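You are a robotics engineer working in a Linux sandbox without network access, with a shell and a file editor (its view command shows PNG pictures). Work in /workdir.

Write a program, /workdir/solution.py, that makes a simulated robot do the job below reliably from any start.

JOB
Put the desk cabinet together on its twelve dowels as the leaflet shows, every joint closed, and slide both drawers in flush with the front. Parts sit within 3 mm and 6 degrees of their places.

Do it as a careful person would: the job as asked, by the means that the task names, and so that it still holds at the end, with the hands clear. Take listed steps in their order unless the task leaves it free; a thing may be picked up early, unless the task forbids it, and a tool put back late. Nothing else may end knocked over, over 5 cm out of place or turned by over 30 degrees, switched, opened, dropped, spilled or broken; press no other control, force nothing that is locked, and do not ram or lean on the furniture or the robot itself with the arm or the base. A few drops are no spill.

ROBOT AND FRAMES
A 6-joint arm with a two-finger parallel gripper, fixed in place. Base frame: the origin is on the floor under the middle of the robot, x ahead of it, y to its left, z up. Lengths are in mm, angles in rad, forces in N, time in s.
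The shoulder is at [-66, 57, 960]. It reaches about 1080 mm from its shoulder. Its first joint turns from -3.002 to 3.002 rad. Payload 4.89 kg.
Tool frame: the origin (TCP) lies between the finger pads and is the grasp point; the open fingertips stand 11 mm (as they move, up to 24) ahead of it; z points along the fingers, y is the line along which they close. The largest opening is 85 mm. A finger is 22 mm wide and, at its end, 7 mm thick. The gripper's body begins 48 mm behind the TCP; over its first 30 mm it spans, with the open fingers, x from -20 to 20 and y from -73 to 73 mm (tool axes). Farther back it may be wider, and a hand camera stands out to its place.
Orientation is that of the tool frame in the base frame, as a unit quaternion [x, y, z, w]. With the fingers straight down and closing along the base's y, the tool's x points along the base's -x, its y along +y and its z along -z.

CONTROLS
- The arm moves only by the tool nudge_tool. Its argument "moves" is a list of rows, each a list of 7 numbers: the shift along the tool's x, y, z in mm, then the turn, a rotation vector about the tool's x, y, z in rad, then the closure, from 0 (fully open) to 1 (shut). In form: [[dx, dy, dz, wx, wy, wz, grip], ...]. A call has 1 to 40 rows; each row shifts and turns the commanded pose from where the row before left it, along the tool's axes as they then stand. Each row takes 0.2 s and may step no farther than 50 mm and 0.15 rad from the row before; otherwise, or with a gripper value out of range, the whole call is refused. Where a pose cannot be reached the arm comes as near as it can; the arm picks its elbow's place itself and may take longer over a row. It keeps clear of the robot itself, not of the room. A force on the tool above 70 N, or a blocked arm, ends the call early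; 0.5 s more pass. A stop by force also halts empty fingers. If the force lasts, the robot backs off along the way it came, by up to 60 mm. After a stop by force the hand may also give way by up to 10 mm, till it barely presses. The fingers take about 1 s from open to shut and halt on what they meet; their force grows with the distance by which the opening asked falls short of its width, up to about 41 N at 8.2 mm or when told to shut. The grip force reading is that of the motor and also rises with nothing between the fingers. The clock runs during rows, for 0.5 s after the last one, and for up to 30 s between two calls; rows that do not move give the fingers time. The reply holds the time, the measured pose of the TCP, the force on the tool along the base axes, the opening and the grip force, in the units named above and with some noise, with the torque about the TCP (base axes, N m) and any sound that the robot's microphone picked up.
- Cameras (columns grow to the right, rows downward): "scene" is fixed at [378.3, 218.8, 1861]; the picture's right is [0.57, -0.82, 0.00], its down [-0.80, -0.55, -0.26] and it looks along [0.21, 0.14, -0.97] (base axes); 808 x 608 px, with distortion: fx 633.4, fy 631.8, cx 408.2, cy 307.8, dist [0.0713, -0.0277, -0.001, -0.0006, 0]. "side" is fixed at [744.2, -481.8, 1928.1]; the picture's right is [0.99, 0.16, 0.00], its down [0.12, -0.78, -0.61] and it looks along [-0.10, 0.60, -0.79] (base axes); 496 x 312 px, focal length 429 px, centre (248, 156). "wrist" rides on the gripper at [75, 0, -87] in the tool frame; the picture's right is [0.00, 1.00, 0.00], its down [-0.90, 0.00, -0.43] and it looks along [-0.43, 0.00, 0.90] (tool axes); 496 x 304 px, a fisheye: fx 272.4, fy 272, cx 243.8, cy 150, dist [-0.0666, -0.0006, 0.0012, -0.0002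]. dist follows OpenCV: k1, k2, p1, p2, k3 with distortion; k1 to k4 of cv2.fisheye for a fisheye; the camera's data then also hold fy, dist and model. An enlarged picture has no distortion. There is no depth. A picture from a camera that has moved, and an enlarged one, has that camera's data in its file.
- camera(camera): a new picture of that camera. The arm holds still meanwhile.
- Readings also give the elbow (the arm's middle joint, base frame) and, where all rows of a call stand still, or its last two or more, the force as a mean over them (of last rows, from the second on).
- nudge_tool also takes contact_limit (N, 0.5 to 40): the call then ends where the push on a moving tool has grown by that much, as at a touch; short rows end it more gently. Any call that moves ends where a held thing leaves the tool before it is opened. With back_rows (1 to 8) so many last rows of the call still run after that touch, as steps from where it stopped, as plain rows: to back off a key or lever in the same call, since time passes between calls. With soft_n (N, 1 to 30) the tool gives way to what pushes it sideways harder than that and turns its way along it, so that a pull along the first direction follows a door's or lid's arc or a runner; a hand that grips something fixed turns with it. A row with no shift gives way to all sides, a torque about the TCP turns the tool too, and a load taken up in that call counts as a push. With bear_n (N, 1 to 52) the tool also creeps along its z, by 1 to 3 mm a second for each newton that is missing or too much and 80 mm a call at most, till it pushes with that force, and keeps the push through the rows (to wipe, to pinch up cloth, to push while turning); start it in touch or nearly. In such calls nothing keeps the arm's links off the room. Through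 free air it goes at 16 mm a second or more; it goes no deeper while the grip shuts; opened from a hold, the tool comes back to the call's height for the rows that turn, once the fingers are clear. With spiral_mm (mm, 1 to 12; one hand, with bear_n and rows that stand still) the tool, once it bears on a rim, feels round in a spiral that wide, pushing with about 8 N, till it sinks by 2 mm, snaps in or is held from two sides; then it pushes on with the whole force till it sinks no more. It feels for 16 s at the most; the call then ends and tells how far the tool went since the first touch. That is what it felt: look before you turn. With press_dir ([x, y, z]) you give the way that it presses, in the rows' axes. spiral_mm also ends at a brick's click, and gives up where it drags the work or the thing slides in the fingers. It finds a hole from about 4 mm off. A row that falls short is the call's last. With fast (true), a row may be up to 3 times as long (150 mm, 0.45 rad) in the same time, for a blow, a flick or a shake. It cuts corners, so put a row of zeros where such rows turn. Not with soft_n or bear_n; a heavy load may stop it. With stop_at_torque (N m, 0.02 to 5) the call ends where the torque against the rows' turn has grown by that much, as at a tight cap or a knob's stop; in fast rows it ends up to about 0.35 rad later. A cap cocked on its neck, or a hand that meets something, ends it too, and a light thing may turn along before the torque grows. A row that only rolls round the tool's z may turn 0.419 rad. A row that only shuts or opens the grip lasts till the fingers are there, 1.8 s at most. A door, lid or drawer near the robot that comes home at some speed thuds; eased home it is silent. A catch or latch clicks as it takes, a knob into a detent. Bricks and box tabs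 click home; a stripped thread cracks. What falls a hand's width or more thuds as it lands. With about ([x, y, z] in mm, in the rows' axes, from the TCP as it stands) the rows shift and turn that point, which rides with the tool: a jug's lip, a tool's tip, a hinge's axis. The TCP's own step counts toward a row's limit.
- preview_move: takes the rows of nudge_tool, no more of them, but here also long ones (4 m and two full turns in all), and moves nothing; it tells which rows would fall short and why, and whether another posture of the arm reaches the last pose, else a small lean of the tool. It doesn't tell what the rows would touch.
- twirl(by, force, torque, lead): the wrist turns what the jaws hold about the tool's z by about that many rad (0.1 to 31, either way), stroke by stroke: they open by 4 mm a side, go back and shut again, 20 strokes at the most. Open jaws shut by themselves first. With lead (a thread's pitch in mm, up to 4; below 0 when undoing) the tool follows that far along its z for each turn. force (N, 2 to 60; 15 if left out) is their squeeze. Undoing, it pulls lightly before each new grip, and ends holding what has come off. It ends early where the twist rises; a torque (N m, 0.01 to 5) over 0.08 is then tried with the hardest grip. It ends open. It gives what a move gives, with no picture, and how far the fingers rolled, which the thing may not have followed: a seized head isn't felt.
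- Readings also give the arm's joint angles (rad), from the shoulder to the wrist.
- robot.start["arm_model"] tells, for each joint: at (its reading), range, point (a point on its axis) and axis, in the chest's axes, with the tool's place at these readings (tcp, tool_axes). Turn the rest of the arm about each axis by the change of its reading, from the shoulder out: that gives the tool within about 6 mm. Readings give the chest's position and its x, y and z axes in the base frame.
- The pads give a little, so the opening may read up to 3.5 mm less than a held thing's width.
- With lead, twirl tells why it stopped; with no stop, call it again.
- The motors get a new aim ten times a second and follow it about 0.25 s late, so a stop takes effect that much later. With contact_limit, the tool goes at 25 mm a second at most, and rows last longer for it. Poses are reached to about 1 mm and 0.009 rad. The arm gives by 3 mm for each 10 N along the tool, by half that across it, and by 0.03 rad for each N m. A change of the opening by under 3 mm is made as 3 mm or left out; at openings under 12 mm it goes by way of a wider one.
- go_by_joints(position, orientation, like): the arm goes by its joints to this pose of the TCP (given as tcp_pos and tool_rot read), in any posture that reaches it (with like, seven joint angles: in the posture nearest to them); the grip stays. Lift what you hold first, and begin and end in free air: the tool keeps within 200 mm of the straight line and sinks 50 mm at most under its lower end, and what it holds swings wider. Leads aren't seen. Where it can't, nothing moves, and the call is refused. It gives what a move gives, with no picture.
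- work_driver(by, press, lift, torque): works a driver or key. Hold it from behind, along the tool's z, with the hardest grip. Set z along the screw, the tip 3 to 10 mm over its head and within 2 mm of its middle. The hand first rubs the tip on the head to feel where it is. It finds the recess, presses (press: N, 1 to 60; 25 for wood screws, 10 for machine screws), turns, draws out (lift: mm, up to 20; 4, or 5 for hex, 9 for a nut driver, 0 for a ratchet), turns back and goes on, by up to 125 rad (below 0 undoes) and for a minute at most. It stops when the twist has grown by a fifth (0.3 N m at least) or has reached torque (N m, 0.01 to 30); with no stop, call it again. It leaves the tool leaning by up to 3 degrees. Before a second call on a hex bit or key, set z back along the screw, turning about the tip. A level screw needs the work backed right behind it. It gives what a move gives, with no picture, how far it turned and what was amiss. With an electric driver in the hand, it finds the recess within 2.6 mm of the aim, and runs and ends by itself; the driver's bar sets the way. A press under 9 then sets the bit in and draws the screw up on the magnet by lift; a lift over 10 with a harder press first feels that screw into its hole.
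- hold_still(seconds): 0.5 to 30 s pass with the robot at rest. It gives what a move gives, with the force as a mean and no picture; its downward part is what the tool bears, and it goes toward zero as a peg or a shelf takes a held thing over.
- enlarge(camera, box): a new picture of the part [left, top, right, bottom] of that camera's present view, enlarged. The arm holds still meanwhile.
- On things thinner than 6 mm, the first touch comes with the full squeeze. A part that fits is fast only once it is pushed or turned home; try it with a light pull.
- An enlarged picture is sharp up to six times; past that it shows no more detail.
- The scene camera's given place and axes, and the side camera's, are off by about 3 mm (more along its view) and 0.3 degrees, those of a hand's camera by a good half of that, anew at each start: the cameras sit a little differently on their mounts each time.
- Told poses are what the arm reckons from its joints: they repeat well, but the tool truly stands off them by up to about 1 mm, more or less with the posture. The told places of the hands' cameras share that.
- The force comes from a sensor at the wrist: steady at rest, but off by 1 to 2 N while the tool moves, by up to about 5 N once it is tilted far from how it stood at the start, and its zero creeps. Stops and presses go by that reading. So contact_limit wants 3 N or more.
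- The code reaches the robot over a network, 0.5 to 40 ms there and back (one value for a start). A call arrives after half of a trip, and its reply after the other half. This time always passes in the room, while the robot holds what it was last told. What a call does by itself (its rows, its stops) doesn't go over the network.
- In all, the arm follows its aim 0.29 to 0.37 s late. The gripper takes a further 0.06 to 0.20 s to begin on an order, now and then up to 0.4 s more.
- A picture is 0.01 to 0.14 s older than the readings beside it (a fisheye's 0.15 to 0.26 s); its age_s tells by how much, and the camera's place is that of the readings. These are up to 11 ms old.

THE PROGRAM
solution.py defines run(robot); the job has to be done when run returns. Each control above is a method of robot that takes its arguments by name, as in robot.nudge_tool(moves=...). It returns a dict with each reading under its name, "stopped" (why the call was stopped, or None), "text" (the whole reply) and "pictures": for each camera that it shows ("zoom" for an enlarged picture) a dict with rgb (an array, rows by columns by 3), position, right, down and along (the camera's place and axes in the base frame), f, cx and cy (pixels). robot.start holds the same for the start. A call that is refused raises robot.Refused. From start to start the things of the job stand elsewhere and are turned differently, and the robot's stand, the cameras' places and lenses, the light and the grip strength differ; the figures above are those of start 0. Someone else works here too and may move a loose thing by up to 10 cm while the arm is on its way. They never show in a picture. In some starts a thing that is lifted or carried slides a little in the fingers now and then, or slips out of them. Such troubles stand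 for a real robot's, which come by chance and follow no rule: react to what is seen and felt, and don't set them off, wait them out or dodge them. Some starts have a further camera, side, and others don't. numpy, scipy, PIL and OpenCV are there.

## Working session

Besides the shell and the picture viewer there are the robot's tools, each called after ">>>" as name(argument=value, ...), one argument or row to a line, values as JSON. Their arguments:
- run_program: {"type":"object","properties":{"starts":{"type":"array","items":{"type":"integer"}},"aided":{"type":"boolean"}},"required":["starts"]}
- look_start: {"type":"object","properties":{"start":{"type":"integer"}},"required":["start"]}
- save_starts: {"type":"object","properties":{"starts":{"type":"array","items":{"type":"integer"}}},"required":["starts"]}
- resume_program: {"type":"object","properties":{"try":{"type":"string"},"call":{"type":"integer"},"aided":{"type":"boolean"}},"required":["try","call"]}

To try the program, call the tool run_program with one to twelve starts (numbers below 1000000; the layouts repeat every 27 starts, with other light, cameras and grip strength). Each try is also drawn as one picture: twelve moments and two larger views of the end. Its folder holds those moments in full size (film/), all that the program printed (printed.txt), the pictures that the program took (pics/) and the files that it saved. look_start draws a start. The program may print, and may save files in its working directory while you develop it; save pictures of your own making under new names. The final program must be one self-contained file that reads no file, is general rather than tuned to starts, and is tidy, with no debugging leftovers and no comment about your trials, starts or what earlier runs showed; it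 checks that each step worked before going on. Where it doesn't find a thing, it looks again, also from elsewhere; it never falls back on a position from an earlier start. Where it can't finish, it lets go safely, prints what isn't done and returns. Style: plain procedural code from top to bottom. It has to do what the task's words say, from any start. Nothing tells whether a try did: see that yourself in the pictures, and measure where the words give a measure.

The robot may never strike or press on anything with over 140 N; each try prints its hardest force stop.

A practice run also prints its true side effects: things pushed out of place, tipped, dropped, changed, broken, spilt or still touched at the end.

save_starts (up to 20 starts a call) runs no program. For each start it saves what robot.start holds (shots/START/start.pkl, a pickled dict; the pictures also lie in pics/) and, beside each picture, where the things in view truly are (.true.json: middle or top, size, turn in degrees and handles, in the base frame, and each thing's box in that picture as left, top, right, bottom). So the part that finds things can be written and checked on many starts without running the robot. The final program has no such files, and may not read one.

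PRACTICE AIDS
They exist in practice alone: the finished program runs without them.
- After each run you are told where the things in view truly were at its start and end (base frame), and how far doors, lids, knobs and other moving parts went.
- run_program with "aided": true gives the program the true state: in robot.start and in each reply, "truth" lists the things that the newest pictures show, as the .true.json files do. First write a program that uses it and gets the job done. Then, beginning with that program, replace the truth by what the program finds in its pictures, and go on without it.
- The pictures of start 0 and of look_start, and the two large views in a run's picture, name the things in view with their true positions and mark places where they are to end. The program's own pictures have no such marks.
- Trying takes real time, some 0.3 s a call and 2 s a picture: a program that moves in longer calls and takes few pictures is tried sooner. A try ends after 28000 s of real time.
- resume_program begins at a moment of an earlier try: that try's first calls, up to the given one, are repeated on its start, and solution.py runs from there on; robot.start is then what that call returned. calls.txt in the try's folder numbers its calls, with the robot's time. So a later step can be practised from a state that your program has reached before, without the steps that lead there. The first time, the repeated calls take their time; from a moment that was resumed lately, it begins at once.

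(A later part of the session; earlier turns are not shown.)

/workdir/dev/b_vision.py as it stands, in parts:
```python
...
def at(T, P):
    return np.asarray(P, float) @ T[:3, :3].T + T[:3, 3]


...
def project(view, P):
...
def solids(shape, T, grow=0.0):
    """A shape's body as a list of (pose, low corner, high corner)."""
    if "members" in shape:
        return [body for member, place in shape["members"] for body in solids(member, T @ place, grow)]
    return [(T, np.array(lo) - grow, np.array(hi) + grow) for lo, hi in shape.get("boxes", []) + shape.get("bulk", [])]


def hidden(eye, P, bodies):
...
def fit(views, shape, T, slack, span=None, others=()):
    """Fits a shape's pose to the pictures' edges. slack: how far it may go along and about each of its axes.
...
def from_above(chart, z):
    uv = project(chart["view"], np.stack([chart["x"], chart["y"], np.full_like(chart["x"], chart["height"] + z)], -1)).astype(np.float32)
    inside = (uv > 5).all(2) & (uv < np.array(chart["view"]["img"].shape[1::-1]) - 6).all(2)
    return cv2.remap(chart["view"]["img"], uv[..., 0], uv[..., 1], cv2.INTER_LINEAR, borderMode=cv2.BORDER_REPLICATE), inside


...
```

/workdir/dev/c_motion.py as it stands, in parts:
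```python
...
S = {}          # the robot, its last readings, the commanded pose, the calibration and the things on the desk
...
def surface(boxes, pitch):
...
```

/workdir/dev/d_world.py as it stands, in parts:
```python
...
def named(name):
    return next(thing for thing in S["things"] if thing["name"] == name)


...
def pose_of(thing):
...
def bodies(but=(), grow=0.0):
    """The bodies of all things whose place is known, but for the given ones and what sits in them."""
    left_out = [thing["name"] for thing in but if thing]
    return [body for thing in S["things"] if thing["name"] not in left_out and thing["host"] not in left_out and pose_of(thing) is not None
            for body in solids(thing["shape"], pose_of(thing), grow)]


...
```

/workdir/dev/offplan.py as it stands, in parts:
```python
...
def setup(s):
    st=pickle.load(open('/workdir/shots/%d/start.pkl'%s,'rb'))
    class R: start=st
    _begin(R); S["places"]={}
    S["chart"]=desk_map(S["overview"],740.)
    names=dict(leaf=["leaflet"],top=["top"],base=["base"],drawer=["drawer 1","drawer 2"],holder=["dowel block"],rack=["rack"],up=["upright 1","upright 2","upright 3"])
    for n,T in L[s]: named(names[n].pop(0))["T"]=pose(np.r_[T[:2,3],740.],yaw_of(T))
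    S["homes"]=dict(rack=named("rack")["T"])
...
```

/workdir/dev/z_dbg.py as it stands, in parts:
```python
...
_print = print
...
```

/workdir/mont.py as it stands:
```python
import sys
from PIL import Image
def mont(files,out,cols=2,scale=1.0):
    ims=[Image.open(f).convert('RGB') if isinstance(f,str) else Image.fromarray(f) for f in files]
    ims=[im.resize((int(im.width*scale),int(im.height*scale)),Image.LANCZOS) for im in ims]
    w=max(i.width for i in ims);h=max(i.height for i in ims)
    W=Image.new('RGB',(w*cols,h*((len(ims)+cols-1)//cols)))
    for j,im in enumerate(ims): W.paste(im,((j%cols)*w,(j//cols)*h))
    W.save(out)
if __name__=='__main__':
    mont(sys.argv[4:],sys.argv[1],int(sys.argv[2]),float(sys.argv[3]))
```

View /workdir/pics/a.png

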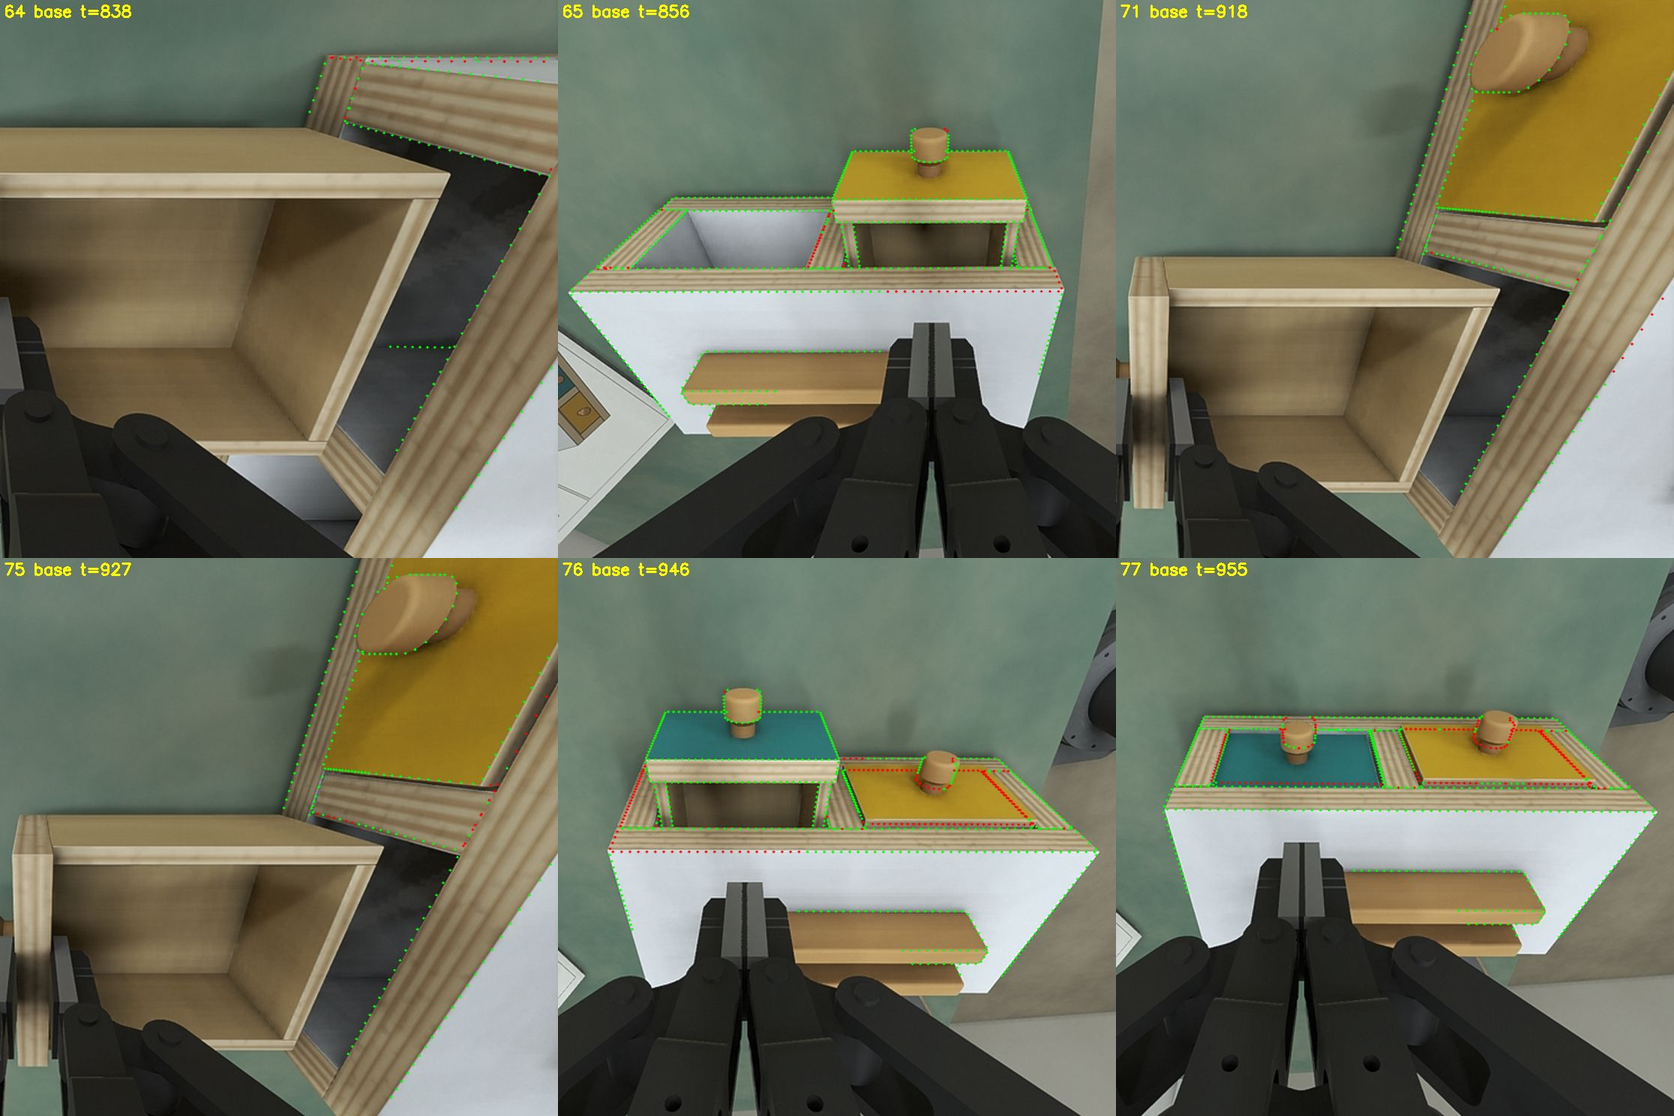

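```bash
cd /workdir; grep "found\|pick upright\|look upright" runs/020_start5/log.txt | cut -c1-150; ls runs/020_start5/pics | grep scene.png; python3 - <<'E'
from PIL import Image
import glob
f=sorted(glob.glob('/workdir/runs/020_start5/pics/*scene.png'))
ims=[Image.open(x).crop((300,60,740,440)).resize((880,760),Image.LANCZOS) for x in (f[1],f[2])]
W=Image.new('RGB',(1760,760)); W.paste(ims[0],(0,0)); W.paste(ims[1],(880,0)); W.save('/workdir/pics/a.png')
E
```

```text
[8]   found leaflet [834.2 603.5 740. ] -36 0.99
[8]   found top [541.2 669.8 740. ] 128 0.82
[8]   found base [743.3 419.  740. ] 135 0.91
[8]   found drawer 1 [982.5 330.1 740. ] -25 0.95
[8]   found drawer 2 [1060.7  214.5  740. ] -50 0.92
[8]   found dowel block [482.1 500.3 740. ] 133 0.86
[8]   found rack [966.4  59.7 740. ] 116 0.86
[8]   found upright 1 [833.9 228.7 740. ] 36 0.97
[8]   found upright 2 [931.7 -74.5 740. ] 144 0.94
[8]   found upright 3 [837.  955.4 740. ] 142 0.94
[279] pick upright 1 lean 0 room 8.0 [ 0.   0.  58.9] False
[285]   look upright 1 [-0.9 -1.1  0. ] 2 0.97
[311] pick upright 2 lean 0 room 8.0 [ 0.   0.  58.9] False
[318]   look upright 2 [-1.6 -0.1 -0.3] 10 0.95
[333]   found upright 2 [832.4 133.3 739.8] 50 0.93
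[333] pick upright 2 lean 0 room 8.0 [ 0.   0.  58.9] False
[340]   look upright 2 [-1.1 -0.7  0.1] 4 0.95
[374] !!!! outer upright: no way was found to take the upright 3
[381] !!!! outer upright: no way was found to take the upright 3
[388] !!!! outer upright: no way was found to take the upright 3
[395] !!!! outer upright: no way was found to take the upright 3
000_scene.png
005_scene.png
232_scene.png
259_scene.png
264_scene.png
266_scene.png
271_scene.png
273_scene.png
278_scene.png
280_scene.png
```

View /workdir/pics/a.png

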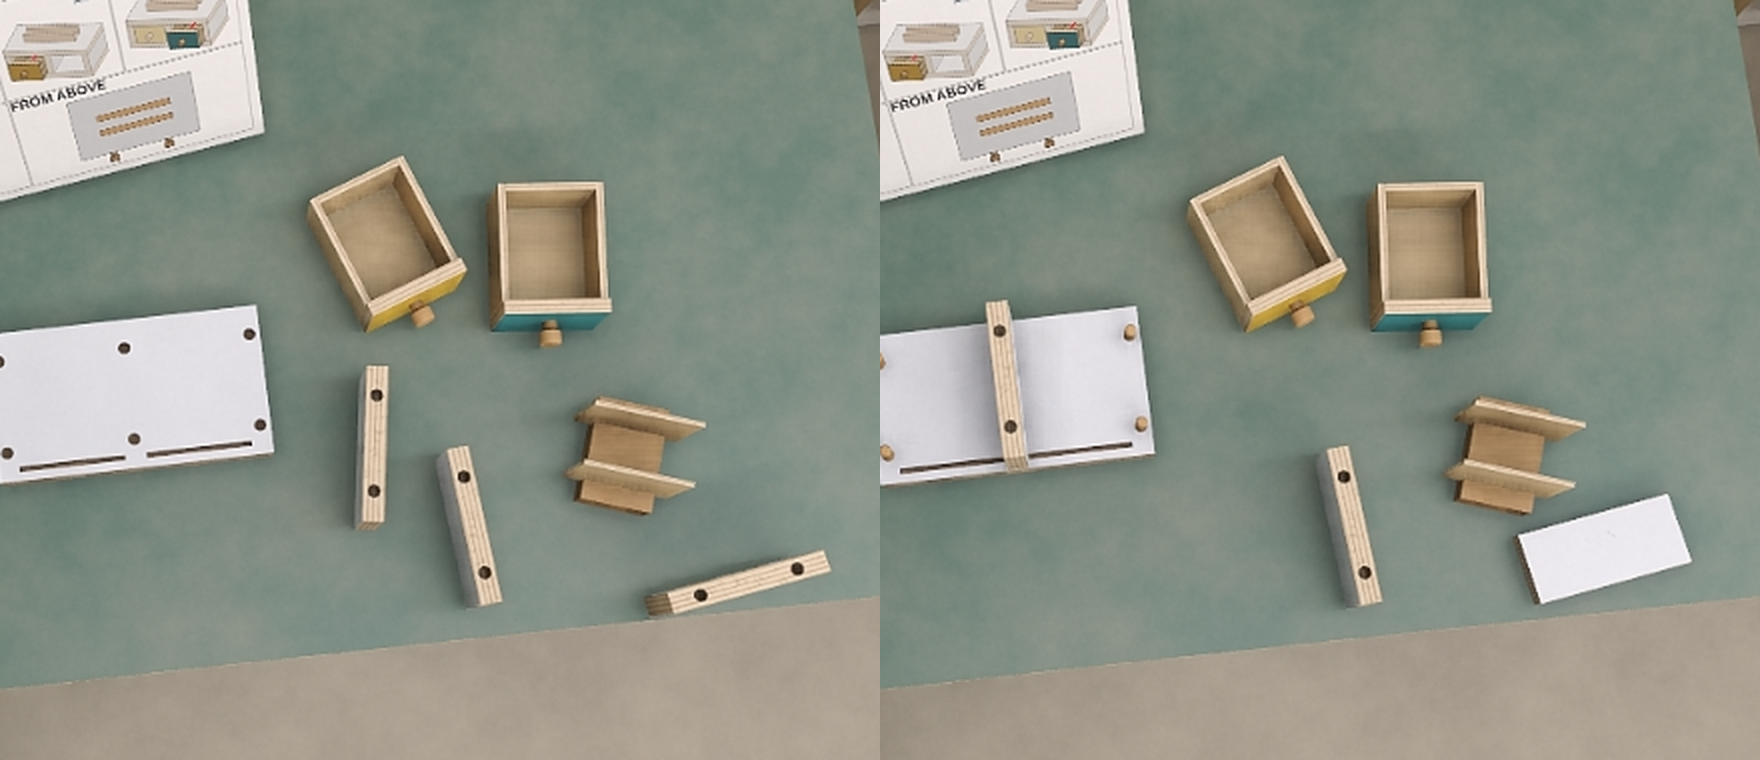

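```bash
cd /workdir
cd dev; cat plan_draw.py; python3 mont.py 2>/dev/null; cd ..; python3 mont.py pics/a.png 2 1.0 shots/2/pics/*scene.png shots/6/pics/*scene.png; cd dev; cat > t5.py <<'E'
exec(open('offplan.py').read().split('if __name__')[0])
for s in range(14):
    setup(s); v=S["overview"]; ch=S["chart"]
    flat,inside=from_above(ch,0); desk=np.median((flat[...,0]-flat[...,1])[ch["desk"]&inside])
    o=[]
    for n in ["top","base","drawer 1","drawer 2","dowel block","rack","upright 1","upright 2","dowel 1","dowel 6","back panel 1"]:
        t=named(n); T=pose_of(t)
        P=np.concatenate([at(A,surface([(lo,hi)],4)) for A,lo,hi in solids(t["shape"],T)])
        P=P[~hidden(v["T"][:3,3],P,bodies(grow=-0.1))]
        uv=project(v,P).astype(np.float32); c=cv2.remap(v["img"],uv[None,:,0],uv[None,:,1],cv2.INTER_LINEAR)[0]
        o.append("%.2f/%.2f"%tuple(np.percentile(c[:,0]-c[:,1]-desk,[30,60])))
    _print(s,"%.2f"%desk,np.percentile((flat[...,0]-flat[...,1])[ch["desk"]&inside]-desk,[5,70]).round(2).tolist()," ".join(o))
E
python3 t5.py
```

```text
import pickle, sys, numpy as np, cv2, math
exec(open('/workdir/dev/a_head.py').read()+open('/workdir/dev/b_vision.py').read())
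L=pickle.load(open('/workdir/dev/layouts.pkl','rb'))
print([n for n,T in L[0]])
K=0.42
def px(p): return (int((950-p[1])*K), int((1300-p[0])*K))
tiles=[]
for s in sorted(L):
    im=np.full((int(1000*K),int(1400*K),3),255,np.uint8)
    for r in (920,800): cv2.circle(im,px((60,0)),int(r*K),(200,200,200),1)
    for n,T in L[s]:
        sh={'leaf':LEAFLET,'top':TOP,'base':BASE,'draw':DRAWER,'hold':HOLDER,'dowe':HOLDER,'rack':RACK,'up':UPRIGHT}[n[:4] if n[:4]!='top' else 'top']
        bs=sh.get('boxes',[])+sh.get('bulk',[])
        if sh is LEAFLET: bs=bs[:1]+bs[-1:]
        if sh is RACK: bs=bs+[((-44,y-2,0),(44,y+2,1)) for y in (-25,25)]
        col={'base':(0,0,255),'top':(120,120,120),'draw':(0,160,200)}.get(n[:4],(0,0,0))
        for lo,hi in bs:
            cv2.polylines(im,[np.array([px(p) for p in at(T,[(lo[0],lo[1],0),(hi[0],lo[1],0),(hi[0],hi[1],0),(lo[0],hi[1],0)])])],True,col,1,cv2.LINE_AA)
        if sh is BASE:
            cv2.polylines(im,[np.array([px(p) for p in at(T,[(-100,-65,0),(-100,-210,0),(100,-210,0),(100,-65,0)])])],False,(255,150,150),1,cv2.LINE_AA)
    cv2.putText(im,str(s),(5,20),0,0.7,(0,0,0),2); cv2.rectangle(im,(0,0),im.shape[1::-1],(0,0,0),1)
    tiles.append(im)
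tiles.append(tiles[0]*0+255)
cv2.imwrite('/workdir/pics/a.png',np.vstack([np.hstack(tiles[i:i+3]) for i in range(0,15,3)]))
0 -0.15 [-0.05, 0.1] 0.11/0.14 0.10/0.10 0.22/0.26 0.19/0.25 0.09/0.11 0.29/0.34 0.09/0.11 0.07/0.12 0.28/0.29 0.29/0.30 0.21/0.23
1 -0.05 [-0.07, 0.09] 0.09/0.14 0.08/0.09 0.15/0.22 0.19/0.23 0.06/0.09 0.20/0.27 0.09/0.11 0.08/0.12 0.23/0.27 0.24/0.26 0.20/0.25
2 -0.11 [-0.06, 0.06] 0.10/0.12 0.10/0.10 0.18/0.24 0.15/0.22 0.07/0.09 0.19/0.30 0.09/0.11 0.08/0.13 0.25/0.28 0.26/0.28 0.20/0.27
3 -0.02 [-0.07, 0.08] 0.08/0.09 0.08/0.08 0.15/0.21 0.15/0.19 0.05/0.08 0.25/0.28 0.11/0.11 0.11/0.13 0.22/0.23 0.21/0.24 0.13/0.22
4 -0.01 [-0.06, 0.1] 0.09/0.13 0.09/0.09 0.19/0.24 0.17/0.22 0.07/0.09 0.24/0.30 0.10/0.13 0.08/0.11 0.23/0.26 0.26/0.28 0.22/0.26
5 -0.09 [-0.06, 0.08] 0.10/0.12 0.10/0.10 0.21/0.23 0.18/0.23 0.06/0.08 0.22/0.29 0.08/0.11 0.07/0.13 0.24/0.26 0.24/0.27 0.21/0.25
6 -0.09 [-0.06, 0.06] 0.10/0.11 0.09/0.10 0.15/0.21 0.17/0.23 0.07/0.09 0.18/0.29 0.07/0.12 0.08/0.11 0.24/0.26 0.23/0.27 0.19/0.25
7 -0.06 [-0.06, 0.08] 0.08/0.10 0.07/0.08 0.16/0.21 0.19/0.23 0.07/0.09 0.19/0.29 0.06/0.10 0.12/0.14 0.23/0.26 0.23/0.25 0.14/0.23
8 -0.12 [-0.07, 0.11] 0.11/0.12 0.10/0.11 0.15/0.22 0.19/0.24 0.06/0.09 0.22/0.30 0.10/0.15 0.07/0.12 0.24/0.27 0.25/0.27 0.21/0.28
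9 -0.09 [-0.06, 0.08] 0.09/0.15 0.08/0.08 0.18/0.20 0.17/0.21 0.07/0.09 0.21/0.27 0.08/0.11 0.08/0.10 0.23/0.27 0.23/0.25 0.21/0.27
10 -0.08 [-0.07, 0.08] 0.08/0.12 0.07/0.07 0.15/0.19 0.16/0.20 0.05/0.07 0.17/0.26 0.05/0.09 0.09/0.11 0.20/0.23 0.21/0.24 0.17/0.22
11 -0.09 [-0.06, 0.06] 0.10/0.12 0.09/0.10 0.14/0.21 0.21/0.25 0.07/0.09 0.25/0.29 0.06/0.09 0.07/0.10 0.24/0.27 0.25/0.28 0.22/0.28
12 -0.11 [-0.06, 0.09] 0.09/0.14 0.08/0.09 0.19/0.24 0.17/0.23 0.07/0.09 0.28/0.31 0.07/0.11 0.08/0.11 0.25/0.28 0.24/0.27 0.20/0.27
13 -0.09 [-0.06, 0.07] 0.11/0.18 0.09/0.10 0.19/0.24 0.20/0.26 0.07/0.10 0.28/0.36 0.12/0.16 0.10/0.13 0.26/0.29 0.25/0.28 0.18/0.23
```

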